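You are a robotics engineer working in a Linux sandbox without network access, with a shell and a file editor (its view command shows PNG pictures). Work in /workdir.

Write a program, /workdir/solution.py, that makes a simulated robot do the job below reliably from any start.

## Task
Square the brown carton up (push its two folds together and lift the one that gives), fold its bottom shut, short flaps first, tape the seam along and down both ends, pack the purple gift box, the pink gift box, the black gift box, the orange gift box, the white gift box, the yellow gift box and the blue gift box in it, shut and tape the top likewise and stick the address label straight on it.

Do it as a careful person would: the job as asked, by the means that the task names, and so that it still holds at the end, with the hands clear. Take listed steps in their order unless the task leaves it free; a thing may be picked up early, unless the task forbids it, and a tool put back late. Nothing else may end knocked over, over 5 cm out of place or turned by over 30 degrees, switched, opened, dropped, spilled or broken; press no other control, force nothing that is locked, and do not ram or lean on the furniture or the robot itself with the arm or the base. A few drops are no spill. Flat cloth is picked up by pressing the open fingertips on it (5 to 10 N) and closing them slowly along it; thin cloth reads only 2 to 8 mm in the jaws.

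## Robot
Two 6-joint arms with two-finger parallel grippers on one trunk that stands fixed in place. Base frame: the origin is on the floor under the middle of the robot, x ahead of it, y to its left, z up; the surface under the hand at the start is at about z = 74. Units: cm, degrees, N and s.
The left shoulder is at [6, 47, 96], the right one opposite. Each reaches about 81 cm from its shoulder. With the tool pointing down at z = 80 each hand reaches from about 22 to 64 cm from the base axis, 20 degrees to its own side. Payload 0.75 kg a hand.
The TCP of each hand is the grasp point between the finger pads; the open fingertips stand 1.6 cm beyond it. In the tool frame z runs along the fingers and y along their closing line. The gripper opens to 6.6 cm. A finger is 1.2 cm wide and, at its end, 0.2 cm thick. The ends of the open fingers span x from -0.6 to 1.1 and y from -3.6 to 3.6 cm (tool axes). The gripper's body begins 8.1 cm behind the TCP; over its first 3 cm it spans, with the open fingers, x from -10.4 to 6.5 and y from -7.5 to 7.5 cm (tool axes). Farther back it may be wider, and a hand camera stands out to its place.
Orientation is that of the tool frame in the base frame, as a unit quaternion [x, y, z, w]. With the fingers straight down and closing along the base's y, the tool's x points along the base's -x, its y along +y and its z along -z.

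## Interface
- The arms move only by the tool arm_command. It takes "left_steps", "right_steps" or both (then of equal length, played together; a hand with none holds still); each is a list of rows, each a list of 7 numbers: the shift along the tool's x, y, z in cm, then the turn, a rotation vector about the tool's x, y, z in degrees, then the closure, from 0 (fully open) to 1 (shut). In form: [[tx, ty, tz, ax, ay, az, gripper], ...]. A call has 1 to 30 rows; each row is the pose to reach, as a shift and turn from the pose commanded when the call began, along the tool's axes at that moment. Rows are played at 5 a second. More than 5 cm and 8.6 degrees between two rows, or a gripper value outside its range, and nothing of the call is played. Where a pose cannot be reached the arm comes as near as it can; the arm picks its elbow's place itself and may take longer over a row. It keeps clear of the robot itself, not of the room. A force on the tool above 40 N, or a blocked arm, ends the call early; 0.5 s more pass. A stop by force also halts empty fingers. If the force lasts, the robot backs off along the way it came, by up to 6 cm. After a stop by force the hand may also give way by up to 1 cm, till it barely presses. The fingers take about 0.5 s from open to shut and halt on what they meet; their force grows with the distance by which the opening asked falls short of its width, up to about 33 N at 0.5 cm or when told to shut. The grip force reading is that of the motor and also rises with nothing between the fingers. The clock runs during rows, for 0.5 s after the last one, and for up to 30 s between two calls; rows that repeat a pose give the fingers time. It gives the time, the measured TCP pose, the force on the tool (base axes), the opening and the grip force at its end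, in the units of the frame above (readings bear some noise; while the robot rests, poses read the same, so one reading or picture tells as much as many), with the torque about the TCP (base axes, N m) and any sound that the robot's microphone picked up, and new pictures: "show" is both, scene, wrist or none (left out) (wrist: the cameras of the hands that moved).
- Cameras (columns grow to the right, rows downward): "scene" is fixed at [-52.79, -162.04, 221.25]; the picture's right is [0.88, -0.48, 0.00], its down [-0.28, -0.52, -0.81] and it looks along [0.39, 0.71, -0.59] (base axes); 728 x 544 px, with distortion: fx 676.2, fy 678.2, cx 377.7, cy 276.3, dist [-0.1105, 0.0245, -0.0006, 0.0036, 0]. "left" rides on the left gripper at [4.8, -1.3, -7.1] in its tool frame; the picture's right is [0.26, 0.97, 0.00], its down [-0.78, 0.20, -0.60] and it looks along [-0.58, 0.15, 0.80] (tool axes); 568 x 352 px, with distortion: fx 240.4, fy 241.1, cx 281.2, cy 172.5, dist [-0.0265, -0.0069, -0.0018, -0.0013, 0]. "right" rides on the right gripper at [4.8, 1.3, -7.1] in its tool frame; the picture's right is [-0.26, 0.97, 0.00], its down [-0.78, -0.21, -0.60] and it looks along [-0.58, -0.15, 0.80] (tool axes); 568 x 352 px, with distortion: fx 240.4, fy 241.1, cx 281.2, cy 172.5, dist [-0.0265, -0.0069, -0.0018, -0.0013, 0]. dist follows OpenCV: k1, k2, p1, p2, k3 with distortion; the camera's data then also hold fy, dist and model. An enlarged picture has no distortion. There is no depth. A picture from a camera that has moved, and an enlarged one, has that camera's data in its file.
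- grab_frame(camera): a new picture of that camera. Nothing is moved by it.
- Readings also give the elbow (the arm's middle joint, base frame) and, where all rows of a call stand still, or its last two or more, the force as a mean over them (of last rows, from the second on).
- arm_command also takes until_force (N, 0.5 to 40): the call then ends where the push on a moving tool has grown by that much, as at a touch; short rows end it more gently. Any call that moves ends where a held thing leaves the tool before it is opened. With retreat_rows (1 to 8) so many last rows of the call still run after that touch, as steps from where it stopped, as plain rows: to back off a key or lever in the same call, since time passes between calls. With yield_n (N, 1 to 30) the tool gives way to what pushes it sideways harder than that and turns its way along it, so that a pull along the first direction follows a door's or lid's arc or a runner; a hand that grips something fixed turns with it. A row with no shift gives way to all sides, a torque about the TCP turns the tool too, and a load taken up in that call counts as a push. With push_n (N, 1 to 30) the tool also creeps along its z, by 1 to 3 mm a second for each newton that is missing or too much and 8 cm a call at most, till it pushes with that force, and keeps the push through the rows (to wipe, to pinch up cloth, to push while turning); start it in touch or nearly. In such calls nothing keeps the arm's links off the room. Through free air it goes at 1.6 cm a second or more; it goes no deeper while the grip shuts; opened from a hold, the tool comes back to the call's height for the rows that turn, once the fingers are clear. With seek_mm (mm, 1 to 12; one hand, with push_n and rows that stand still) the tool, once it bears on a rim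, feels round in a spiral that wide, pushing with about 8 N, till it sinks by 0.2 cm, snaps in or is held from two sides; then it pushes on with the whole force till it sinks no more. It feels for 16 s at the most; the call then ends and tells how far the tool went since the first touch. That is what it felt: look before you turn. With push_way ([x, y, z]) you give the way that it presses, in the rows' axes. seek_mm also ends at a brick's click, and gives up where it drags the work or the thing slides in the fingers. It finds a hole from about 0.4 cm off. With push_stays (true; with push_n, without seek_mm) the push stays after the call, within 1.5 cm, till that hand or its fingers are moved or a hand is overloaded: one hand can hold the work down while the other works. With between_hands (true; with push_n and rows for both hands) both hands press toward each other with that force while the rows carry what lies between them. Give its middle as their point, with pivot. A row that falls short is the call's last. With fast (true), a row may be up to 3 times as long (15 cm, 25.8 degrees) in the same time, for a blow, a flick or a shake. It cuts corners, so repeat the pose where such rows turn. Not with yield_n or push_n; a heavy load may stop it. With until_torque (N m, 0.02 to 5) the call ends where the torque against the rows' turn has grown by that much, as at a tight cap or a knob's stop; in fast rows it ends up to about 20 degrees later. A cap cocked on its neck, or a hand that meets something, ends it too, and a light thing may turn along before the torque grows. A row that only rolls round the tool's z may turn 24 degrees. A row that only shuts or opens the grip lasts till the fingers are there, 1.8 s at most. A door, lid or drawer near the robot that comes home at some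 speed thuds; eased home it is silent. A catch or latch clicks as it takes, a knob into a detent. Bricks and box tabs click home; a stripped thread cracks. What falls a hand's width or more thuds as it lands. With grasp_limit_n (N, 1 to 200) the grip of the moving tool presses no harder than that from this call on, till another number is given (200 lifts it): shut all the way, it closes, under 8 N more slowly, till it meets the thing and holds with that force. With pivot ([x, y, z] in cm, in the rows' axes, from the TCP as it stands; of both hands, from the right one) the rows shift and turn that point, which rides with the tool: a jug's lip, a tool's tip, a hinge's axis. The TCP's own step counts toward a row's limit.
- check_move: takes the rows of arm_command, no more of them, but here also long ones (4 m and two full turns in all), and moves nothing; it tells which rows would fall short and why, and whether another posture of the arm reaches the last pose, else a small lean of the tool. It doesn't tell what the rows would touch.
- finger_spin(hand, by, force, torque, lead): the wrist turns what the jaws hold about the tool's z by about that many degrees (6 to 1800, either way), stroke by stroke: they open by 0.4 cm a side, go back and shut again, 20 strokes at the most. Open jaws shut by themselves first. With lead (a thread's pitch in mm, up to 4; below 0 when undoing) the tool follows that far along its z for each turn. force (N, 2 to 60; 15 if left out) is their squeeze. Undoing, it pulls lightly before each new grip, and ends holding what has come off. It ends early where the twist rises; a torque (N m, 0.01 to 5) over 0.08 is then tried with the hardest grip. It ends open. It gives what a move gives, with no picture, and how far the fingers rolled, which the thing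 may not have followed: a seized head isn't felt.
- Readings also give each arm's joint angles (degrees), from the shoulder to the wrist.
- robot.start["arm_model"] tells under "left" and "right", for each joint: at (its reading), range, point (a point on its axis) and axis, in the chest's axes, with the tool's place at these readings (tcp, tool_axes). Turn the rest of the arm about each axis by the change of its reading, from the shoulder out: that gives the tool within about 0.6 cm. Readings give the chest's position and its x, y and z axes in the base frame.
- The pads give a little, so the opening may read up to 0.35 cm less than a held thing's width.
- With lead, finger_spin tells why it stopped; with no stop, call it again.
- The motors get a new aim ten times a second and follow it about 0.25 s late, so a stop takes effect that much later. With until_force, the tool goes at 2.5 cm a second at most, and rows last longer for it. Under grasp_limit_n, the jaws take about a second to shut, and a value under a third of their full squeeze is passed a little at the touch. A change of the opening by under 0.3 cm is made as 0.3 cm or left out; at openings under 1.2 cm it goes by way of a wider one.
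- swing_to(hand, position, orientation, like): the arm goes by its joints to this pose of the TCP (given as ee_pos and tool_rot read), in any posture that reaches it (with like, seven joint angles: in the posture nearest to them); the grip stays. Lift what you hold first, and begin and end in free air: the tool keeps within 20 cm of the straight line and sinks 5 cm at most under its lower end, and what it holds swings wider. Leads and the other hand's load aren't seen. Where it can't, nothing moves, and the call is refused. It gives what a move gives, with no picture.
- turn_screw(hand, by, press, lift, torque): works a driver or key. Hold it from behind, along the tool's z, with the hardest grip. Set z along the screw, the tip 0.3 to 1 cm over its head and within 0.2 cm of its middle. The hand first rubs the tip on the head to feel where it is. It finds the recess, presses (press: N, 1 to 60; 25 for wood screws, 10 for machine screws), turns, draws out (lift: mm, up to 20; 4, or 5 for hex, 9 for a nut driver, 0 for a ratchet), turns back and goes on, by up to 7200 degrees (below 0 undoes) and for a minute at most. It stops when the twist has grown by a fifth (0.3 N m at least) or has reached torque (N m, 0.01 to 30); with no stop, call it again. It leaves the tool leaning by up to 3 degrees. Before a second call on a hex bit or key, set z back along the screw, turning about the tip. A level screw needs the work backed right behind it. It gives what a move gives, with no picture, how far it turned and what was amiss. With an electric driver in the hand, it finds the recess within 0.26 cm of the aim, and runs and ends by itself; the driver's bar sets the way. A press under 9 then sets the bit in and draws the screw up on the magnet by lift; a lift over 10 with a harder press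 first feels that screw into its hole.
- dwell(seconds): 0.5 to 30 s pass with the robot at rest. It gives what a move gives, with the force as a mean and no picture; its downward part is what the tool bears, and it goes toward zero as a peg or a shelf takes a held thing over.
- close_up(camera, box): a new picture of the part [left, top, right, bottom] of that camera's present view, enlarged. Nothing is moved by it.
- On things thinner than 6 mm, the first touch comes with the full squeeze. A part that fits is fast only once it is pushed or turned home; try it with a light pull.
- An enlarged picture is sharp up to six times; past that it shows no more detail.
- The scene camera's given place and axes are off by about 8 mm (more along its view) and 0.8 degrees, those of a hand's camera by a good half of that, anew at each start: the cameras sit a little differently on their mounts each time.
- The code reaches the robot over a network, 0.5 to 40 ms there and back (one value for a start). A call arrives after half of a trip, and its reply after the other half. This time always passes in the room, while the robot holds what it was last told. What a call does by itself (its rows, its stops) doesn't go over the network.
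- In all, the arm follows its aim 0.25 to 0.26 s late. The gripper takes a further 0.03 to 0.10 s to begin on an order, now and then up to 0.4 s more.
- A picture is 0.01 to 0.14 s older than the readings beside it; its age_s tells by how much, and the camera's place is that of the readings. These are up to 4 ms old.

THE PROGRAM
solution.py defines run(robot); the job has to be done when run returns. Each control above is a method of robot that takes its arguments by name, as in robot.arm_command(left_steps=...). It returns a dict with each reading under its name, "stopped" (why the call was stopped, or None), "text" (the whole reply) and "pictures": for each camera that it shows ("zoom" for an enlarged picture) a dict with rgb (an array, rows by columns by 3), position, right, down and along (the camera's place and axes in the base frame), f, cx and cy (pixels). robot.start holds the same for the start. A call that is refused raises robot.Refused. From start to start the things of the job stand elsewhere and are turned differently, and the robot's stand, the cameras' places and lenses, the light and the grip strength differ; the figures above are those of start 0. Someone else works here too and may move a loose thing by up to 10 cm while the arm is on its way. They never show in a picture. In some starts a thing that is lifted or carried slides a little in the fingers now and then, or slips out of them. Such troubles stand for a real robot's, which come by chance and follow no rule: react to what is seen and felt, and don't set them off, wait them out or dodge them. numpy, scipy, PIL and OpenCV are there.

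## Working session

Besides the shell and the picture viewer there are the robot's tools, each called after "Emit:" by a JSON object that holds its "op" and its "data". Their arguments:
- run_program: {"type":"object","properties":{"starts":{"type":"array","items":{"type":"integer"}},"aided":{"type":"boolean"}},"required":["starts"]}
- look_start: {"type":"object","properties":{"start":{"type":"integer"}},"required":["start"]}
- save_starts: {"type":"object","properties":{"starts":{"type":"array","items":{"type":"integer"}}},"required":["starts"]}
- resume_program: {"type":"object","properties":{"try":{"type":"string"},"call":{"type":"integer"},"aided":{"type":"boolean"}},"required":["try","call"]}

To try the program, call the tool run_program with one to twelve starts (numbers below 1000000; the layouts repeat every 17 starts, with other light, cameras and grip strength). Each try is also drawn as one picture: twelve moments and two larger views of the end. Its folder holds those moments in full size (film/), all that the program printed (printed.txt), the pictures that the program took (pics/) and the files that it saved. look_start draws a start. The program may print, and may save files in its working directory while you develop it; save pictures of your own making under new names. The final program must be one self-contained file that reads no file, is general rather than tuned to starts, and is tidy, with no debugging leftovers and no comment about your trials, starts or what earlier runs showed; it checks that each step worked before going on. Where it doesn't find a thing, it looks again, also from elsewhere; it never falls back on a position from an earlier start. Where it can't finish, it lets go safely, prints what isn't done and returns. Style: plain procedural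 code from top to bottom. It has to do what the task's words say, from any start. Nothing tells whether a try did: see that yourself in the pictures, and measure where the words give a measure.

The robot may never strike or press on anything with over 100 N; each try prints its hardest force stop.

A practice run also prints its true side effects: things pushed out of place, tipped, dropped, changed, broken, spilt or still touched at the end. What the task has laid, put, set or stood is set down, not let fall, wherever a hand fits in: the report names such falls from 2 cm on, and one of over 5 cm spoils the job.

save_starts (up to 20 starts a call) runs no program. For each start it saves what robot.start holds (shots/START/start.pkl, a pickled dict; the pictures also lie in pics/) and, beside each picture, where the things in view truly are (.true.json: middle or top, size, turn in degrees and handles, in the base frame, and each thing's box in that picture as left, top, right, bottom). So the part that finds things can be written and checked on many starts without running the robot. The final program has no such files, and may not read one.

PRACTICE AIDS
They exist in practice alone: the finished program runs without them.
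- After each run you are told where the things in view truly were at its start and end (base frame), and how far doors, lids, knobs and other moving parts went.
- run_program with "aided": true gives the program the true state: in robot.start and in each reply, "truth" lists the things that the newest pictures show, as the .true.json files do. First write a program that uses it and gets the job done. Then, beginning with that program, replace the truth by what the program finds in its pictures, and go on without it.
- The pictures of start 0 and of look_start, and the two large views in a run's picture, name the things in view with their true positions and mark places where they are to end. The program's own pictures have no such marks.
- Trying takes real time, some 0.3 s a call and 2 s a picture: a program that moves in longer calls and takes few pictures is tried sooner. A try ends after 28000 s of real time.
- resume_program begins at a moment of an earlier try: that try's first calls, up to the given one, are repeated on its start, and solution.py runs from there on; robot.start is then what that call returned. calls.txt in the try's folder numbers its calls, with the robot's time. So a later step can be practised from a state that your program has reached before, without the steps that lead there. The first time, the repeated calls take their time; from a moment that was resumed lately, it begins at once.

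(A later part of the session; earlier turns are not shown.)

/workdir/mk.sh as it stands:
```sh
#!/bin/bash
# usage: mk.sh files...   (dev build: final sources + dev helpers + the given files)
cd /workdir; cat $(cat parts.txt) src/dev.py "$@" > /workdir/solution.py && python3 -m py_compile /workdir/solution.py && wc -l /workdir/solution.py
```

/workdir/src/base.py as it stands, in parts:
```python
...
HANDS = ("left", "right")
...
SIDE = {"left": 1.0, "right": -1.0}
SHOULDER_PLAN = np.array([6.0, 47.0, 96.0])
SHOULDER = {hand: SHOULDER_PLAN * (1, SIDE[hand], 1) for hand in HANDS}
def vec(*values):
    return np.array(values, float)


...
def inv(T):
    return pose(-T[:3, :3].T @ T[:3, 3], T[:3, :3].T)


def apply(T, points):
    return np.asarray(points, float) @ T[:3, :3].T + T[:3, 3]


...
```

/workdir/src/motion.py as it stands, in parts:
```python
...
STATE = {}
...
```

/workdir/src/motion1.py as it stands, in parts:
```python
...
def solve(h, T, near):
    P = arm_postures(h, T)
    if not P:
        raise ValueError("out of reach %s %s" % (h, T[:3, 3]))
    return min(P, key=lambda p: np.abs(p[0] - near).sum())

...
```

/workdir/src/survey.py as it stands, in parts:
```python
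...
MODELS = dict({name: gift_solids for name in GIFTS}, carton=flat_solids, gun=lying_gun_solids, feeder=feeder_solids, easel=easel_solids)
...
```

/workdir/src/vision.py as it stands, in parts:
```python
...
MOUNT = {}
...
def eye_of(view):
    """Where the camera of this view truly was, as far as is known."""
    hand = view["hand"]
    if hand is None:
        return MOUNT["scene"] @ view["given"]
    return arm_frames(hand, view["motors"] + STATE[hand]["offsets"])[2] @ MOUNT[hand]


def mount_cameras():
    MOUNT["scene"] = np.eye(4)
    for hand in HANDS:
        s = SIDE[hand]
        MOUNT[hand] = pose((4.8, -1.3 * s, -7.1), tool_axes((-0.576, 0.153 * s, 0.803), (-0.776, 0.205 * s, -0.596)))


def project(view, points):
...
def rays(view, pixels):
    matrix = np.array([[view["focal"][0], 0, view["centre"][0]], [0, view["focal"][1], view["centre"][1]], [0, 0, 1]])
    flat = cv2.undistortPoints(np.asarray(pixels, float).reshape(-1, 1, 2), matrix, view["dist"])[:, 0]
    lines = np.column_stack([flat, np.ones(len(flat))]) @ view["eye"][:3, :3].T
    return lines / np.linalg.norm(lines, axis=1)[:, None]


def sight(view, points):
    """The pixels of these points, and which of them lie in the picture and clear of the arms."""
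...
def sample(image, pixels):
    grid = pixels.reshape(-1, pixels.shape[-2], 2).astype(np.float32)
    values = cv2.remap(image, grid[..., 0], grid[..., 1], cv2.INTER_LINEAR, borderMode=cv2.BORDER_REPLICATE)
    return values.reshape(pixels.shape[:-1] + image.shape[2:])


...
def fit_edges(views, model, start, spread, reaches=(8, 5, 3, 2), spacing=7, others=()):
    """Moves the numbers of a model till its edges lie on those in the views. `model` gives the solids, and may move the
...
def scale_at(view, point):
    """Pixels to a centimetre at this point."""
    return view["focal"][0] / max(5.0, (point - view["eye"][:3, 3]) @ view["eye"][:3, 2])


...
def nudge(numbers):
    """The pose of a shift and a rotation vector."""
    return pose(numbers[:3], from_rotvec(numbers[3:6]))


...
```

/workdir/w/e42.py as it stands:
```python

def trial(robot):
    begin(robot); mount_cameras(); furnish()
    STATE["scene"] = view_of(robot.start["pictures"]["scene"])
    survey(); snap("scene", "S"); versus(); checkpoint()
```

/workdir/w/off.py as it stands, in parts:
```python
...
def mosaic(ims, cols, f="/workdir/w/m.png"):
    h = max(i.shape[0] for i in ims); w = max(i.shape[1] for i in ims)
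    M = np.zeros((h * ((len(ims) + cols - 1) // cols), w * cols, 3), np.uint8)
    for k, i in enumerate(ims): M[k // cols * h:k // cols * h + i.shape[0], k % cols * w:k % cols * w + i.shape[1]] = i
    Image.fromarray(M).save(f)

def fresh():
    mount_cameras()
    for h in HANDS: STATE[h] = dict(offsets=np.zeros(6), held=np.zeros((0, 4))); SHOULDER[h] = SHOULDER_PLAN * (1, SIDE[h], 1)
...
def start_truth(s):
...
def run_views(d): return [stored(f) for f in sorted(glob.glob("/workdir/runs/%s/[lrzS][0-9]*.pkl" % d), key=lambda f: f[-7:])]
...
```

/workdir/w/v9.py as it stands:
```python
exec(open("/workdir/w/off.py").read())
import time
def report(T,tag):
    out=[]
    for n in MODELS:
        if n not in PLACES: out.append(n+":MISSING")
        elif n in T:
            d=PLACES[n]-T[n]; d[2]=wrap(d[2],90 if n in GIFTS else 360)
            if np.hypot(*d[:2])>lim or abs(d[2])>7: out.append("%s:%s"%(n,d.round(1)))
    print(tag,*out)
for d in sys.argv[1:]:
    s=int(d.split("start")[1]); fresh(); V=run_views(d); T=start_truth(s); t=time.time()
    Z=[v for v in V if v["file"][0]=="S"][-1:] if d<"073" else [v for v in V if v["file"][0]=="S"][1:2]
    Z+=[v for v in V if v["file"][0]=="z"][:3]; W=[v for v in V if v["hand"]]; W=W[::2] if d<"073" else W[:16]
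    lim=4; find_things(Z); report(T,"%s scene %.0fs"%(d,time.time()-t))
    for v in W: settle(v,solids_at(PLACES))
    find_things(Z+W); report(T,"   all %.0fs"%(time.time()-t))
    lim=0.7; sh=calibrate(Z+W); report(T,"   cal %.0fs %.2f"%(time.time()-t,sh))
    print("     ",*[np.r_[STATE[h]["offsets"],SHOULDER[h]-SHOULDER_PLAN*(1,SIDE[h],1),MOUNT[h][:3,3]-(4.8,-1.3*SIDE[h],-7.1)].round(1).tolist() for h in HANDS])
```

View /workdir/start0/pics/000_scene.png

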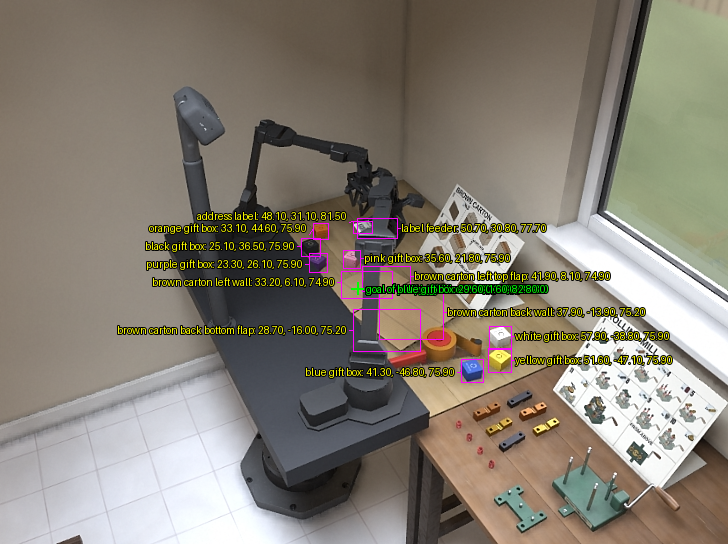

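```bash
cd /workdir; ./mk.sh w/e42.py; cat w/act.py w/act2.py w/act3.py
```

```text
1085 /workdir/solution.py

HALF = vec(12.15, 8.7, 5.05)
FLAP = 8.6

def rot_x(d):
    return turn((1, 0, 0), d)

def gun_grip(G, pitch, droop):
    """The tool's pose on the handle of the gun that lay at G and is raised about its nose by `pitch`."""
    nose = pose((15.3, 0, -2.9))
    return G @ nose @ pose((0, 0, 0), rot_y(pitch)) @ inv(nose) @ inv(gun_in_tool(droop, (0.25, 0, 1.4)))

def squeeze_ways(C0, C1, squeeze, beta, rho0):
    R = C1[:3, :3] @ C0[:3, :3].T
    ways = {}
    for h in HANDS:
        s = SIDE[h]
        rho = rot_x(rho0) @ UP
        axes = tool_axes(s * np.cos(np.radians(beta)) * vec(1, 0, 0) - np.sin(np.radians(beta)) * rho, np.cross(rho, (s, 0, 0)))
        hold = lambda gap: put(TIP, vec(-s * (HALF[0] + 0.5 + gap), 0, 0), axes)
        way = [shifted(C0 @ hold(4), 10 * UP), C0 @ hold(2), C0 @ hold(-squeeze)]
        for t in np.linspace(0, 1, 10):
            C = blend(C0, C1, t)
            low = apply(C, [(0, y, z) for y in (-8.9, 8.9) for z in (-13.7, 5.2)])[:, 2].min()
            way.append(shifted(C, (TABLE + 2 - low) * UP) @ hold(-squeeze))
        way += [C1 @ hold(-squeeze), C1 @ hold(2), shifted(C1 @ hold(4), 10 * UP)]
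        ways[h] = way
    return ways

def home(h):
    return pose(vec(27, 33 * SIDE[h], 108), tool_axes(-UP, vec(0, 1, 0)))

def yaw_of(T):
    return np.degrees(np.arctan2(T[1, 0], T[0, 0]))

def roll_ways(h, C0, C1, turn_by, rho0, flip, spot, tilt=28, squeeze=0.8):
    n = SIDE[h] * vec(1, 0, 0)
    axes = rot_x(rho0) @ tool_axes(lean(n, tilt), flip * n)
    hold = lambda gap: put(vec(0.25, flip * 0.2, 1.6), spot - n * (HALF[0] + 0.3 + gap), axes)
    way = [shifted(C0 @ hold(3), 10 * UP), C0 @ hold(2), C0 @ hold(-squeeze)]
    for t in np.linspace(0, 1, 10):
        C = pose(C0[:3, 3] + t * (C1[:3, 3] - C0[:3, 3]), rot_z(t * wrap(yaw_of(C1) - yaw_of(C0))) @ C0[:3, :3] @ rot_x(turn_by * t))
        low = apply(C, [(0, y, z) for y in (-8.9, 8.9) for z in (-13.7, 5.2)])[:, 2].min()
        way.append(shifted(C, (TABLE + 2 - low) * UP) @ hold(-squeeze))
    return way + [C1 @ hold(-squeeze), C1 @ hold(2), shifted(C1 @ hold(3), 10 * UP)]

def tip_over(C0, C1, turn_by=-90, rho0=50):
    ways, qs = {}, {}
    for h in HANDS:
        ways[h], qs[h] = choose(h, [roll_ways(h, C0, C1, turn_by, rho0, flip, vec(0, -5.3, 0.3)) for flip in (1, -1)])
    for h in HANDS:
        STATE[h]["grip"] = 1.0
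        swing(h, home(h)); swing(h, ways[h][0], qs[h])
    L, R = ways["left"], ways["right"]
    for a, b in ((1, 2), (2, 3), (3, 4), (4, 8), (8, 13), (13, 14), (14, 16)):
        move(left=L[a:b], right=R[a:b], cm=1.0 if a in (2, 13) else 2.0, degrees=4, hold=2 * (a == 1))
        if a > 2:
            dzoom(C0[:3, 3], 25); print(a, [(t["name"][13:], t.get("centre", t.get("top")), t.get("axis")) for t in things() if t["name"] in ("brown carton right wall", "brown carton left wall", "brown carton inside")], [np.round(STATE["reply"][h + "_wrist_force"]).tolist() for h in HANDS])

def stand_way(h, L, C1, foot, roll, slant=25, dip=12, along=4.5):
    """L: the lying carton, z away from the flaps that are to go up, y down. C1: where it is to stand, z up."""
    s = SIDE[h]
    x, away = L[:3, 0], L[:3, 2]
    spot = apply(L, (-s * along, -8.6, -11.2))
    R = tool_axes(away * np.cos(np.radians(slant)) + s * x * np.sin(np.radians(slant)), roll * UP)
    G = inv(L) @ pose(spot, R)
    L1 = C1 @ pose((0, 0, 0), rot_x(180))
    first = pose(spot, turn(x, -dip) @ R)
    over = pose(L1[:3, 3], turn(L1[:3, 0], -11) @ L1[:3, :3])
    end = pose((L1 @ G)[:3, 3], (over @ G)[:3, :3])
    way = [shifted(first, -R[:, 2] * 7 + UP * 12), shifted(first, -R[:, 2] * 7), first]
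    for t in np.linspace(0, 1, 7):
        B = blend(first, end, t)
        tilt = np.radians(dip + t * (101 - dip) - 8 + np.array([-4, 0, 4]))
        way.append(pose((*B[:2, 3], TABLE + 2 + (17.2 * np.cos(tilt) + (11.5 + foot) * np.sin(tilt)).max()), B[:3, :3]))
    return way + [shifted(L1 @ G, -0.3 * UP)]

def stand_up(L, C1, foot, h):
    way, q = choose(h, [stand_way(h, L, C1, foot, roll, slant) for slant in (25, 40, 10) for roll in (1, -1)])
    STATE[h]["grip"] = 0.0
    swing(h, home(h)); swing(h, way[0], q); move(**{h: way[1]}); move(**{h: way[2]}, cm=1.5)
    fingers(h, 1, 6, grasp_limit_n=20); show(h)
    for part in (way[3:7], way[7:10], way[10:]):
        move(**{h: part}, cm=1.5, degrees=4); show(h); angles(C1[:3, 3], 30)
    fingers(h, 0.5, 4)
    move(**{h: shifted(goal(h), -goal(h)[:3, 2] * 4 + 7 * UP)})

def arc(C, n, angles_, r, along=0.0, side=1):
    """Tip places on a flap; n inward (carton axes); side=+1 pushes from outside, -1 from inside."""
    half, z = (12.15, 4.7) if n[0] else (8.7, 5.05)
    hinge = apply(C, vec(0, 0, z) - half * n + along * np.abs(n[[1, 0, 2]])); n = C[:3, :3] @ n
    return [hinge + r * (UP * np.cos(a) + n * np.sin(a)) + 0.5 * side * (UP * np.sin(a) - n * np.cos(a)) for a in np.radians(angles_)]


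def pinch_way(C, n, end, angles_, flip, r=6.5, slant=25):
    """The hand on a long flap's end. n: inward, end: +-1 along the carton's x."""
    hinge, out = vec(end * 10.4, 0, 5.05) - 8.7 * n, []
    for a in np.radians(angles_):
        up, normal = UP * np.cos(a) + n * np.sin(a), n * np.cos(a) - UP * np.sin(a)
        out.append(C @ pose(hinge + r * up, tool_axes(vec(-end, 0, 0) * np.cos(np.radians(slant)) - up * np.sin(np.radians(slant)), flip * normal)))
    back = shifted(out[0], -7 * out[0][:3, 2])
    return [shifted(back, 8 * UP), back] + out
```

Emit:
{"op": "run_program", "data": {"starts": [0,4,9,12,16], "aided": true}}

```text
start 0: the simulator could not run this start; take another

start 4: the program ran to its end; ended at 160 s after 56 calls; force stops 0; side effects: none; picture: runs/073_start4/film.png
truly, at the start (base frame, cm): brown carton middle [49.7, 2.5, 74.2], turned -90.0 degrees; purple gift box middle [34.4, 19.1, 75.9], turned -100.0 degrees; brown carton inside top [45.2, 2.5, 82.8], turned -90.0 degrees; pink gift box middle [53.7, 35.1, 75.9], turned -176.0 degrees; black gift box middle [50.8, 21.8, 75.9], turned -122.0 degrees; orange gift box middle [42.2, 23.1, 75.9], turned -117.0 degrees; white gift box middle [42.0, -54.1, 75.9], turned 75.0 degrees; yellow gift box middle [56.1, -57.3, 75.9], turned -148.0 degrees; blue gift box middle [68.8, -55.2, 75.9], turned 67.0 degrees; address label middle [61.2, 26.0, 81.5], turned -90.0 degrees; brown carton back bottom flap middle [40.3, -14.5, 75.2], turned to 0.0 degrees (shut 90.0, open 0.0); brown carton back wall middle [49.7, -14.5, 75.2], turned to 178.0 degrees (shut 90.0, open 0.0); brown carton left bottom flap middle [40.7, 6.0, 74.9], turned to 0.0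 degrees (shut 90.0, open 0.0); brown carton front bottom flap middle [40.3, 2.5, 74.2], turned to 0.0 degrees (shut 90.0, open 0.0); brown carton left wall middle [49.7, 6.0, 74.9], turned to 2.0 degrees (shut 90.0, open 0.0); brown carton back top flap middle [59.1, -14.5, 75.2], turned to 0.0 degrees (shut 90.0, open 0.0)
truly, at the end (base frame, cm): brown carton middle [49.7, 2.5, 74.2], turned -90.0 degrees; purple gift box middle [34.4, 19.1, 75.9], turned -100.0 degrees; brown carton inside top [45.2, 2.5, 82.8], turned -90.0 degrees; pink gift box middle [53.7, 35.1, 75.9], turned -176.0 degrees; black gift box middle [50.8, 21.8, 75.9], turned -122.0 degrees; orange gift box middle [42.2, 23.1, 75.9], turned -117.0 degrees; white gift box middle [42.0, -54.1, 75.9], turned 75.0 degrees; yellow gift box middle [56.1, -57.3, 75.9], turned -148.0 degrees; blue gift box middle [68.8, -55.2, 75.9], turned 67.0 degrees; address label middle [61.2, 26.0, 81.5], turned -90.0 degrees; red spring middle [41.7, -67.0, 75.0], turned -90.0 degrees; red spring middle [41.7, -72.2, 75.0], turned -20.0 degrees; tall bronze bearing middle [51.2, -67.0, 75.3], turned -90.0 degrees; low brass bearing middle [51.2, -73.0, 74.8], turned -87.0 degrees; red spring middle [41.7, -77.4, 75.0], turned 50.0 degrees; red tape gun middle [50.5, -37.6, 76.9], turned 2.0 degrees
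truly, parts that move: brown carton back bottom flap turns from 90 (shut) to 0 (open) degrees: 0 at the start, 0 to 0 on the way, 0 at the end; brown carton back wall turns from 90 (shut) to 0 (open) degrees: 178 at the start, 178 to 178 on the way, 178 at the end; brown carton left bottom flap turns from 90 (shut) to 0 (open) degrees: 0 at the start, 0 to 0 on the way, 0 at the end; brown carton front bottom flap turns from 90 (shut) to 0 (open) degrees: 0 at the start, 0 to 0 on the way, 0 at the end; brown carton left wall turns from 90 (shut) to 0 (open) degrees: 2 at the start, 2 to 2 on the way, 2 at the end; brown carton back top flap turns from 90 (shut) to 0 (open) degrees: 0 at the start, 0 to 0 on the way, 0 at the end; brown carton left top flap turns from 90 (shut) to 0 (open) degrees: 0 at the start, 0 to 0 on the way, 0 at the end; brown carton right bottom flap turns from 90 (shut) to 0 (open) degrees: -0 at the start, -0 to -0 on the way, -0 at the end
TROUBLE 56 could not make out the yellow

start 9: the simulator could not run this start; take another

start 12: the simulator could not run this start; take another

start 16: the simulator could not run this start; take another
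```

```bash
cd /workdir; ls -d runs/07*; for d in runs/073*; do echo $d; ls $d | head -40 | tr '\n' ' '; echo; done; free -m; df -h /workdir | tail -1; du -sh runs; ps aux --sort=-%mem | head -5
```

```text
runs/070_start14
runs/071_start12
runs/071_start13
runs/071_start16
runs/071_start3
runs/071_start4
runs/071_start9
runs/072_start12
runs/072_start16
runs/072_start9
runs/073_start0
runs/073_start12
runs/073_start16
runs/073_start4
runs/073_start9
runs/073_start0
S000.pkl S000.png S003.pkl S003.png l008.pkl l008.png l010.pkl l010.png l012.pkl l012.png l014.pkl l014.png l016.pkl l016.png l018.pkl l018.png l020.pkl l020.png l022.pkl l022.png l042.pkl l042.png pics printed.txt r025.pkl r025.png r027.pkl r027.png r029.pkl r029.png r031.pkl r031.png r033.pkl r033.png r035.pkl r035.png r037.pkl r037.png r039.pkl r039.png 
runs/073_start12
S000.pkl S000.png S003.pkl S003.png l008.pkl l008.png l010.pkl l010.png l012.pkl l012.png l014.pkl l014.png l016.pkl l016.png l018.pkl l018.png l020.pkl l020.png l022.pkl l022.png l042.pkl l042.png pics printed.txt r025.pkl r025.png r027.pkl r027.png r029.pkl r029.png r031.pkl r031.png r033.pkl r033.png r035.pkl r035.png r037.pkl r037.png r039.pkl r039.png 
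runs/073_start16
S000.pkl S000.png S003.pkl S003.png l008.pkl l008.png l010.pkl l010.png l012.pkl l012.png l014.pkl l014.png l016.pkl l016.png l018.pkl l018.png l020.pkl l020.png l022.pkl l022.png l042.pkl l042.png pics printed.txt r025.pkl r025.png r027.pkl r027.png r029.pkl r029.png r031.pkl r031.png r033.pkl r033.png r035.pkl r035.png r037.pkl r037.png r039.pkl r039.png 
runs/073_start4
S000.pkl S000.png S003.pkl S003.png calls.txt film film.png l008.pkl l008.png l010.pkl l010.png l012.pkl l012.png l014.pkl l014.png l016.pkl l016.png l018.pkl l018.png l020.pkl l020.png l022.pkl l022.png l042.pkl l042.png l046.pkl l046.png l050.pkl l050.png l052.pkl l052.png l054.pkl l054.png log.pkl pics printed.txt r025.pkl r025.png r027.pkl r027.png 
runs/073_start9
S000.pkl S000.png S003.pkl S003.png l008.pkl l008.png l010.pkl l010.png l012.pkl l012.png l014.pkl l014.png l016.pkl l016.png l018.pkl l018.png l020.pkl l020.png l022.pkl l022.png l042.pkl l042.png l046.pkl l046.png pics printed.txt r025.pkl r025.png r027.pkl r027.png r029.pkl r029.png r031.pkl r031.png r033.pkl r033.png r035.pkl r035.png r037.pkl r037.png 
               total        used        free      shared  buff/cache   available
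Mem:            3984         344        3573          13         287        3640
Swap:              0           0           0
/dev/vda        252G  3.5G   78G   5% /
2.0G	runs
USER       PID %CPU %MEM    VSZ   RSS TTY      STAT START   TIME COMMAND
root         1  0.3  0.3  65632 13460 ?        S<Ll 13:36   1:03 /process_api --firecracker-init --addr 0.0.0.0:2024 --max-ws-buffer-size 32768 --block-local-connections --log-vsock-port 5002 --control-vsock-port 5001 --listen-vsock-port 2024 --tcp-readiness-only --auth-required
agent    11542  0.0  0.1   7112  4236 ?        R    18:05   0:00 ps aux --sort=-%mem
agent    11518  0.0  0.0   5920  3172 ?        S    18:05   0:00 bash /dev/fd/3
```

```bash
cd /workdir; for d in runs/073*; do echo "== $d"; cat $d/printed.txt | grep -v '^ *$' | tail -3; ls -l --time-style=full-iso $d/*.pkl | awk '{print substr($7,1,8), $9}' | sort | sed 's#runs/073_start[0-9]*/##' | awk 'NR==1||NR==5||NR==6||NR>=20' | tr '\n' ';'; echo; done; dmesg 2>/dev/null | tail -5; /usr/bin/time -v python3 w/v9.py 073_start0 2>&1 | egrep "scene|all|cal|Maximum res|Elapsed|\["
```

```text
== runs/073_start0
17:05:52 S000.pkl;17:05:56 z006.pkl;17:06:07 l008.pkl;17:06:33 r037.pkl;17:06:35 r039.pkl;17:07:10 l042.pkl;17:07:42 r044.pkl;
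== runs/073_start12
17:06:01 S000.pkl;17:06:06 z006.pkl;17:06:16 l008.pkl;17:06:44 r037.pkl;17:06:47 r039.pkl;17:07:16 l042.pkl;17:07:45 r044.pkl;
== runs/073_start16
17:05:52 S000.pkl;17:05:56 z006.pkl;17:06:07 l008.pkl;17:06:33 r037.pkl;17:06:35 r039.pkl;17:07:08 l042.pkl;17:07:40 r044.pkl;
== runs/073_start4
TROUBLE 56 could not make out the yellow
17:05:52 S000.pkl;17:05:56 z006.pkl;17:06:07 l008.pkl;17:06:32 r037.pkl;17:06:34 r039.pkl;17:07:09 l042.pkl;17:07:39 r044.pkl;17:34:46 l046.pkl;17:59:39 r048.pkl;17:59:55 l050.pkl;18:00:12 l052.pkl;18:00:29 l054.pkl;18:00:47 r056.pkl;18:00:57 log.pkl;
== runs/073_start9
17:05:52 S000.pkl;17:05:56 z006.pkl;17:06:07 l008.pkl;17:06:33 r037.pkl;17:06:35 r039.pkl;17:07:11 l042.pkl;17:07:40 r044.pkl;17:08:31 l046.pkl;
```

```bash
cd /workdir; cat >> w/v9.py <<'E'
    import resource; print("      peak MB", resource.getrusage(resource.RUSAGE_SELF).ru_maxrss // 1024, "edge maps MB", sum(m.nbytes for v in Z + W for m in v["edges"].values()) >> 20)
E
(python3 w/v9.py 073_start0 073_start4 073_start9 > /tmp/a.txt 2>&1 &  python3 w/v9.py 073_start12 073_start16 > /tmp/b.txt 2>&1; wait); cat /tmp/a.txt /tmp/b.txt
```

```text
073_start0 scene 5s purple:[ 4.3  5.3 -1. ] pink:MISSING black:[4.7 5.7 2. ] orange:[ 5.1  6.3 -1. ] white:[4.1 3.  2. ] yellow:[3.7 2.5 3. ] blue:[3.5 2.4 0. ] carton:[ 4.6  3.9 -1. ] feeder:MISSING
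   all 26s purple:[ 4.4  5.3 -1. ] pink:MISSING black:MISSING orange:[ 4.8  5.8 -1. ] white:[4.3 2.8 2. ] yellow:MISSING blue:MISSING carton:[4.4 3.7 0. ] feeder:MISSING
   cal 27s 0.54 purple:[ 2.4  1.3 -0.2] pink:MISSING black:MISSING orange:[ 2.9  1.4 -1.4] white:[ 1.2 -0.7 -0.5] yellow:MISSING blue:MISSING carton:[ 2.   0.3 -1. ] feeder:MISSING
      [-0.2, 0.5, 1.0, 1.2, -0.9, -2.1, 0.5, 0.7, -0.4, 0.1, 0.3, 0.5] [-0.2, -0.5, -0.6, -2.1, -1.2, 2.9, -0.4, -0.3, 0.1, 0.2, 0.3, 0.2]
      peak MB 740 edge maps MB 468
073_start4 scene 5s white:[19.8 77.4 15. ] yellow:MISSING gun:MISSING feeder:MISSING
   all 25s white:MISSING yellow:MISSING feeder:MISSING
   cal 26s 0.81 white:MISSING yellow:MISSING feeder:MISSING
      [0.1, 0.4, -0.9, -0.3, -0.2, -0.2, -0.5, 0.1, 0.0, -0.4, -0.0, 0.3] [-0.5, -0.0, 0.3, 1.4, 0.4, 1.4, 0.4, -0.2, 0.2, -0.5, 0.5, -0.2]
      peak MB 841 edge maps MB 413
073_start9 scene 6s black:MISSING orange:MISSING white:MISSING blue:MISSING gun:MISSING feeder:MISSING
   all 15s white:MISSING yellow:MISSING
   cal 17s 0.83 white:MISSING yellow:MISSING blue:[-0.7 -0.3 -0.2]
      [-0.8, 0.1, -0.3, 3.7, 0.9, -0.1, -0.0, 0.4, 0.2, -0.1, -0.2, 0.0] [-0.1, -0.0, -0.3, -0.7, 1.7, 1.7, -0.4, -0.1, -0.2, -1.0, -0.3, 1.0]
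      peak MB 841 edge maps MB 443
073_start12 scene 10s white:[ 43.3 -19.5  17. ]
   all 30s white:MISSING
   cal 35s 0.68 white:MISSING carton:[ 2.9 -0.2  0. ]
      [0.2, -0.1, -0.4, -1.3, 0.3, 0.9, -0.6, -0.0, -0.3, -0.3, 0.1, 0.4] [-0.5, 0.1, -0.2, 0.1, 1.0, 2.6, -0.2, -0.0, -0.1, 0.2, 0.0, -1.0]
      peak MB 759 edge maps MB 486
073_start16 scene 6s black:MISSING white:[-22.1 -10.4  44. ] yellow:MISSING gun:MISSING feeder:MISSING
   all 22s black:MISSING white:[-22.1 -10.4  44. ] yellow:MISSING gun:MISSING feeder:MISSING
   cal 25s 0.77 purple:[ 0.9 -0.3 -0.5] pink:[ 0.7 -0.4 -0.5] black:MISSING orange:[ 0.9 -0.2 -0.3] white:[-20.7  -9.   40.8] yellow:MISSING blue:[ 0.5 -0.7 -0.4] carton:[ 0.8 -0.4 -0.6] gun:MISSING feeder:MISSING
      [0.1, 0.5, -0.7, 0.4, -2.1, 1.8, -0.2, -0.0, 0.1, -0.1, -0.2, -0.3] [-0.3, 0.3, -0.5, -0.8, 0.9, 1.3, 0.2, -0.2, 0.1, -0.6, -0.6, 0.6]
      peak MB 839 edge maps MB 443
```

```bash
cd /workdir
cat > w/v10.py <<'E'
exec(open("/workdir/w/off.py").read())
d=sys.argv[1]; V=run_views(d); T=start_truth(int(d.split("start")[1]))
W=[v for v in V if v["hand"]][:16]
mosaic([cv2.resize(v["rgb"],None,fx=.66,fy=.66,interpolation=cv2.INTER_AREA) for v in W],4)
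E
python3 w/v10.py 073_start0
```

```text
(no output)
```

View /workdir/w/m.png

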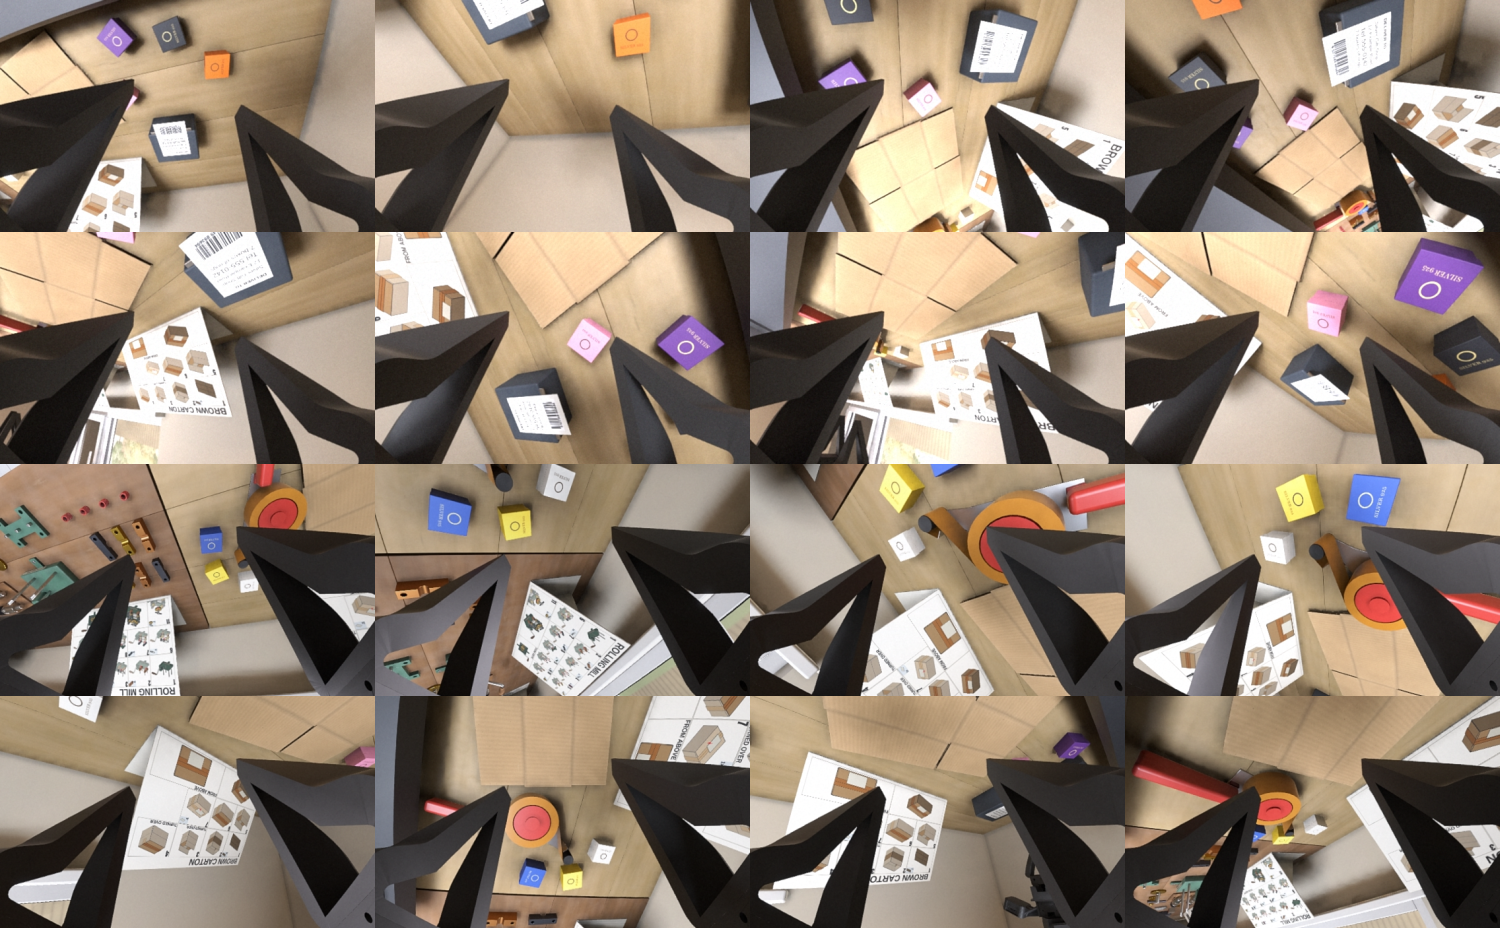

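```bash
cd /workdir; cat > w/v11.py <<'E'
exec(open("/workdir/w/off.py").read())
import time
def landmarks(view):
    grey = cv2.createCLAHE(2.0, (4, 4)).apply(cv2.cvtColor(view["rgb"], cv2.COLOR_RGB2GRAY))
    free = cv2.resize(cv2.erode((view["arms"] > 900).astype(np.uint8), None), grey.shape[::-1], interpolation=cv2.INTER_NEAREST)
    points, codes = cv2.SIFT_create(900, contrastThreshold=0.02, enable_precise_upscale=True).detectAndCompute(grey, free)
    return rays(dict(view, eye=np.eye(4)), [p.pt for p in points]), np.sqrt(codes / codes.sum(1)[:, None])
def pair_up(views):
    marks = [landmarks(v) for v in views]; out = []
    for i, (ra, ca) in enumerate(marks):
        for j, (rb, cb) in enumerate(marks[:i]):
            if views[i]["hand"] or views[j]["hand"]:
                sim = ca @ cb.T; best = sim.argmax(1); top = np.sort(sim, 1)[:, -2:]
                ok = (1 - top[:, 1] < 0.64 * (1 - top[:, 0])) & (sim.argmax(0)[best] == np.arange(len(ca)))
                out += [(i, j, *ra[k], *rb[best[k]]) for k in np.flatnonzero(ok)]
    out = np.array(out)
    return out[:, :2].astype(int), out[:, 2:].reshape(-1, 2, 3)
def meet(views, pairs, lines):
    eyes = np.array([v["eye"] for v in views])[pairs]; f = np.array([v["focal"][0] for v in views])[pairs]
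    d = np.einsum("nkij,nkj->nki", eyes[..., :3, :3], lines); base = eyes[:, 1, :3, 3] - eyes[:, 0, :3, 3]
    n = np.cross(d[:, 0], d[:, 1]); nn = (n * n).sum(1)
    r = np.einsum("nki,ni->nk", np.cross(base[:, None], d[:, ::-1]), n) / nn[:, None]
    return (base * n).sum(1) / np.sqrt(nn) / np.linalg.norm(r / np.minimum(f, 600), axis=1), r, eyes[:, 0, :3, 3] + r[:, :1] * d[:, 0]
def rig(views):
    mount_cameras(); mounts, scene = dict(MOUNT), views[0]["given"]
    def model(x):
        MOUNT["scene"] = scene @ nudge(x[:6]) @ inv(scene)
        for hand, numbers in zip(HANDS, x[6:36].reshape(2, 15)):
            STATE[hand]["offsets"], MOUNT[hand] = numbers[:6], mounts[hand] @ nudge(numbers[9:])
            SHOULDER[hand] = SHOULDER_PLAN * (1, SIDE[hand], 1) + numbers[6:9]
        for view in views: view["eye"] = eye_of(view)
    return model
arm = [0.4, 0.4, 0.6, 1.5, 1.5, 1.8, 0.6, 0.4, 0.3, 0.4, 0.4, 0.7, 0.6, 0.6, 0.6]
spread = np.array([0.8, 0.8, 1.5, 0.9, 0.9, 0.9] + arm * 2)
def bundle(V):
    pairs, lines = pair_up(V); model = rig(V); x = np.zeros(36); model(x)
    m, r, P = meet(V, pairs, lines)
    ok = (np.abs(m) < 35) & (r > 8).all(1) & (np.abs(P - (55, -10, 88)) < (50, 100, 35)).all(1)
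    pairs, lines = pairs[ok], lines[ok]
    def misses(x): model(x); return meet(V, pairs, lines)[0]
    for width in (20, 12, 8, 5, 3, 2, 1.5, 1, 1):
        miss = misses(x); J = np.column_stack([(misses(x + 0.01 * s) - miss) / 0.01 for s in np.diag(spread)]); ch = np.zeros(36)
        for _ in range(4):
            w = 1 / (1 + ((miss + J @ ch) / width) ** 2) ** 2 / (2 * width ** 2 + 2)
            ch = -np.linalg.solve(J.T @ (J * w[:, None]) + np.eye(36), J.T @ (w * miss) + x / spread)
        x = x + ch * spread
    m = misses(x); good = np.abs(m) < 1.5
    return x, pairs, good
if __name__ == "__main__":
  for d in sys.argv[1:]:
    s = int(d.split("start")[1]); fresh(); A = run_views(d); T = start_truth(s); t = time.time()
    V = [v for v in A if v["file"][0] == "S"][1:2] + [v for v in A if v["file"][0] == "z"][:3] + [v for v in A if v["hand"]][:16]
    x, pairs, good = bundle(V)
    print(d, "%.0fs" % (time.time() - t), len(pairs), good.sum(), np.bincount(pairs[good].ravel(), minlength=20).tolist())
    print("   ", x[:6].round(1).tolist(), x[6:21].round(1).tolist(), x[21:].round(1).tolist())
    errs = []
    solids = [sd for n in MODELS if n in T for sd in MODELS[n](*T[n])]
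    for v in V[1:]:
        pts = np.array([vec(*T[n][:2], 77) for n in T if n in MODELS]); pts = pts[sight(v, pts)[1]]
        if not len(pts): continue
        e0 = v["eye"]; before = project(v, pts)
        def mod(y): v["eye"] = e0 @ nudge(y); return solids
        y, sd, sh = fit_edges([v], mod, np.zeros(6), [.01, .01, .01, 3, 3, 3], (10, 7, 5, 3, 2))
        errs.append("%s:%.1f" % (v["file"][0], np.median(np.linalg.norm(project(v, pts) - before, axis=1) / [scale_at(v, p) for p in pts])))
    print("   ", *errs)
E
python3 -c "import cv2; print(cv2.__version__)"; (python3 w/v11.py 073_start0 073_start4 073_start9 > /tmp/a.txt 2>&1 &  python3 w/v11.py 073_start12 073_start16 > /tmp/b.txt 2>&1; wait); cat /tmp/a.txt /tmp/b.txt
```

```text
4.12.0
073_start0 3s 1456 995 [122, 21, 110, 34, 88, 20, 81, 90, 181, 75, 128, 53, 120, 136, 163, 122, 149, 70, 153, 74]
    [-0.2, 0.2, -0.6, -0.7, -0.3, -0.0] [0.0, -0.1, -0.5, 0.1, 3.5, -2.5, 0.9, -0.1, 0.1, 0.0, -0.4, -0.0, 0.5, -0.3, 0.1] [0.7, -0.1, -0.7, -3.5, -1.1, 5.2, -0.8, 0.2, -0.1, 0.0, 0.3, -0.2, -0.3, 0.0, 0.7]
    z:0.7 z:0.7 z:0.4 l:0.3 l:0.7 l:0.5 l:0.4 l:0.9 l:0.4 l:0.7 l:0.3 r:0.2 r:0.4 r:0.7 r:0.2 r:0.5 r:0.6 r:0.5 r:0.6
073_start4 4s 1656 1168 [189, 32, 44, 16, 207, 41, 178, 200, 344, 134, 197, 65, 41, 100, 122, 37, 154, 47, 90, 98]
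    [-0.4, 0.4, 1.1, -0.2, 0.1, -0.7] [0.0, -0.1, -0.3, -0.4, -0.3, -0.3, -0.4, -0.0, -0.0, -0.0, 0.1, 0.4, -0.1, -0.2, -0.1] [-0.3, 0.0, 0.1, 1.4, 0.4, 1.3, 0.3, -0.1, 0.1, 0.4, 0.3, -0.1, 0.0, 0.4, 0.4]
    z:0.1 z:0.2 z:0.3 l:0.1 l:0.2 l:0.3 l:0.1 l:0.0 l:0.2 l:0.3 l:0.1 r:0.3 r:0.1 r:0.4 r:0.5 r:0.2 r:0.2 r:0.3 r:0.5
073_start9 1s 1903 1376 [170, 35, 102, 14, 188, 14, 127, 130, 280, 181, 272, 112, 59, 108, 182, 90, 310, 75, 203, 100]
    [0.3, 0.1, 1.5, -0.5, 0.4, 1.4] [-0.5, -0.2, -0.2, 3.7, 0.8, -0.1, 0.1, 0.1, 0.1, -0.3, 0.1, 0.1, -0.4, -0.1, -0.0] [-0.1, -0.1, -0.1, -0.8, 1.8, 1.8, -0.3, -0.1, -0.0, -0.1, 0.2, 1.2, -0.1, 0.2, 0.4]
    z:0.4 z:0.6 z:1.0 l:0.6 l:0.6 l:0.7 l:0.8 l:0.8 l:0.7 l:0.7 l:0.5 r:0.8 r:0.9 r:0.5 r:1.1 r:1.0 r:0.6 r:1.2
073_start12 3s 1825 1360 [151, 22, 159, 64, 100, 20, 185, 166, 313, 139, 261, 92, 83, 110, 208, 106, 249, 71, 141, 80]
    [0.1, 0.0, -0.3, 0.3, 0.1, -0.0] [0.2, -0.2, -0.1, -1.3, 0.4, 0.9, -0.2, -0.0, -0.1, -0.1, 0.1, 0.6, -0.4, 0.2, 0.0] [0.0, -0.0, -0.1, -0.1, 0.9, 2.8, 0.2, 0.1, 0.1, -0.4, 0.1, -0.9, -0.2, -0.4, 0.2]
    z:0.4 z:0.3 z:0.2 l:0.3 l:0.3 l:0.1 l:0.2 l:0.2 l:0.5 l:0.4 l:0.5 r:0.1 r:0.2 r:0.4 r:0.4 r:0.4 r:0.3 r:0.3 r:0.1
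073_start16 3s 1928 1475 [160, 31, 101, 44, 166, 87, 225, 211, 390, 122, 211, 59, 157, 210, 136, 74, 194, 89, 146, 137]
    [-0.2, -0.1, 0.1, 0.4, -0.4, -0.4] [0.1, -0.2, -0.3, 0.3, -2.1, 1.7, -0.2, -0.0, -0.0, -0.2, 0.1, -0.2, -0.2, 0.2, -0.1] [-0.1, -0.1, -0.4, -0.9, 1.0, 1.4, 0.3, -0.0, 0.0, -0.3, 0.1, 0.9, -0.3, 0.1, 0.3]
    z:0.9 z:0.7 z:0.6 l:0.9 l:0.7 l:0.7 l:0.5 l:0.6 l:0.7 l:0.8 l:0.5 r:0.6 r:0.7 r:0.5 r:0.6 r:0.6 r:0.5 r:0.8 r:0.4
```

```bash
cd /workdir; cat > w/v12.py <<'E'
__name__="x"; exec(open("/workdir/w/v11.py").read())
ims=[]
G = np.stack(np.meshgrid(np.arange(18, 82, 0.25), np.arange(-64, 60, 0.25), [77.8], indexing="ij"), -1)[:, :, 0]
for d in sys.argv[1:]:
    s = int(d.split("start")[1]); fresh(); A = run_views(d)
    V = [v for v in A if v["file"][0] == "S"][1:2] + [v for v in A if v["file"][0] == "z"][:3] + [v for v in A if v["hand"]][:16]
    bundle(V); S=0; N=1e-6; E=0
    for v in V[1:]:
        px, seen = sight(v, G.reshape(-1,3)); off = v["eye"][:3,3]-G; r=np.linalg.norm(off,axis=2)
        w = seen.reshape(G.shape[:2]) * np.minimum(v["focal"][0]/r*off[...,2]/r, 6)**2
        im = sample(v["rgb"].astype(np.float32), px.reshape(G.shape[:2]+(2,)))
        S = S + im*w[...,None]; N = N + w
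    ims.append((S/N[...,None]).astype(np.uint8)[::-1,::-1])
mosaic(ims,3)
E
python3 w/v12.py 073_start0 073_start4 073_start9 073_start12 073_start16
```

```text
(no output)
```

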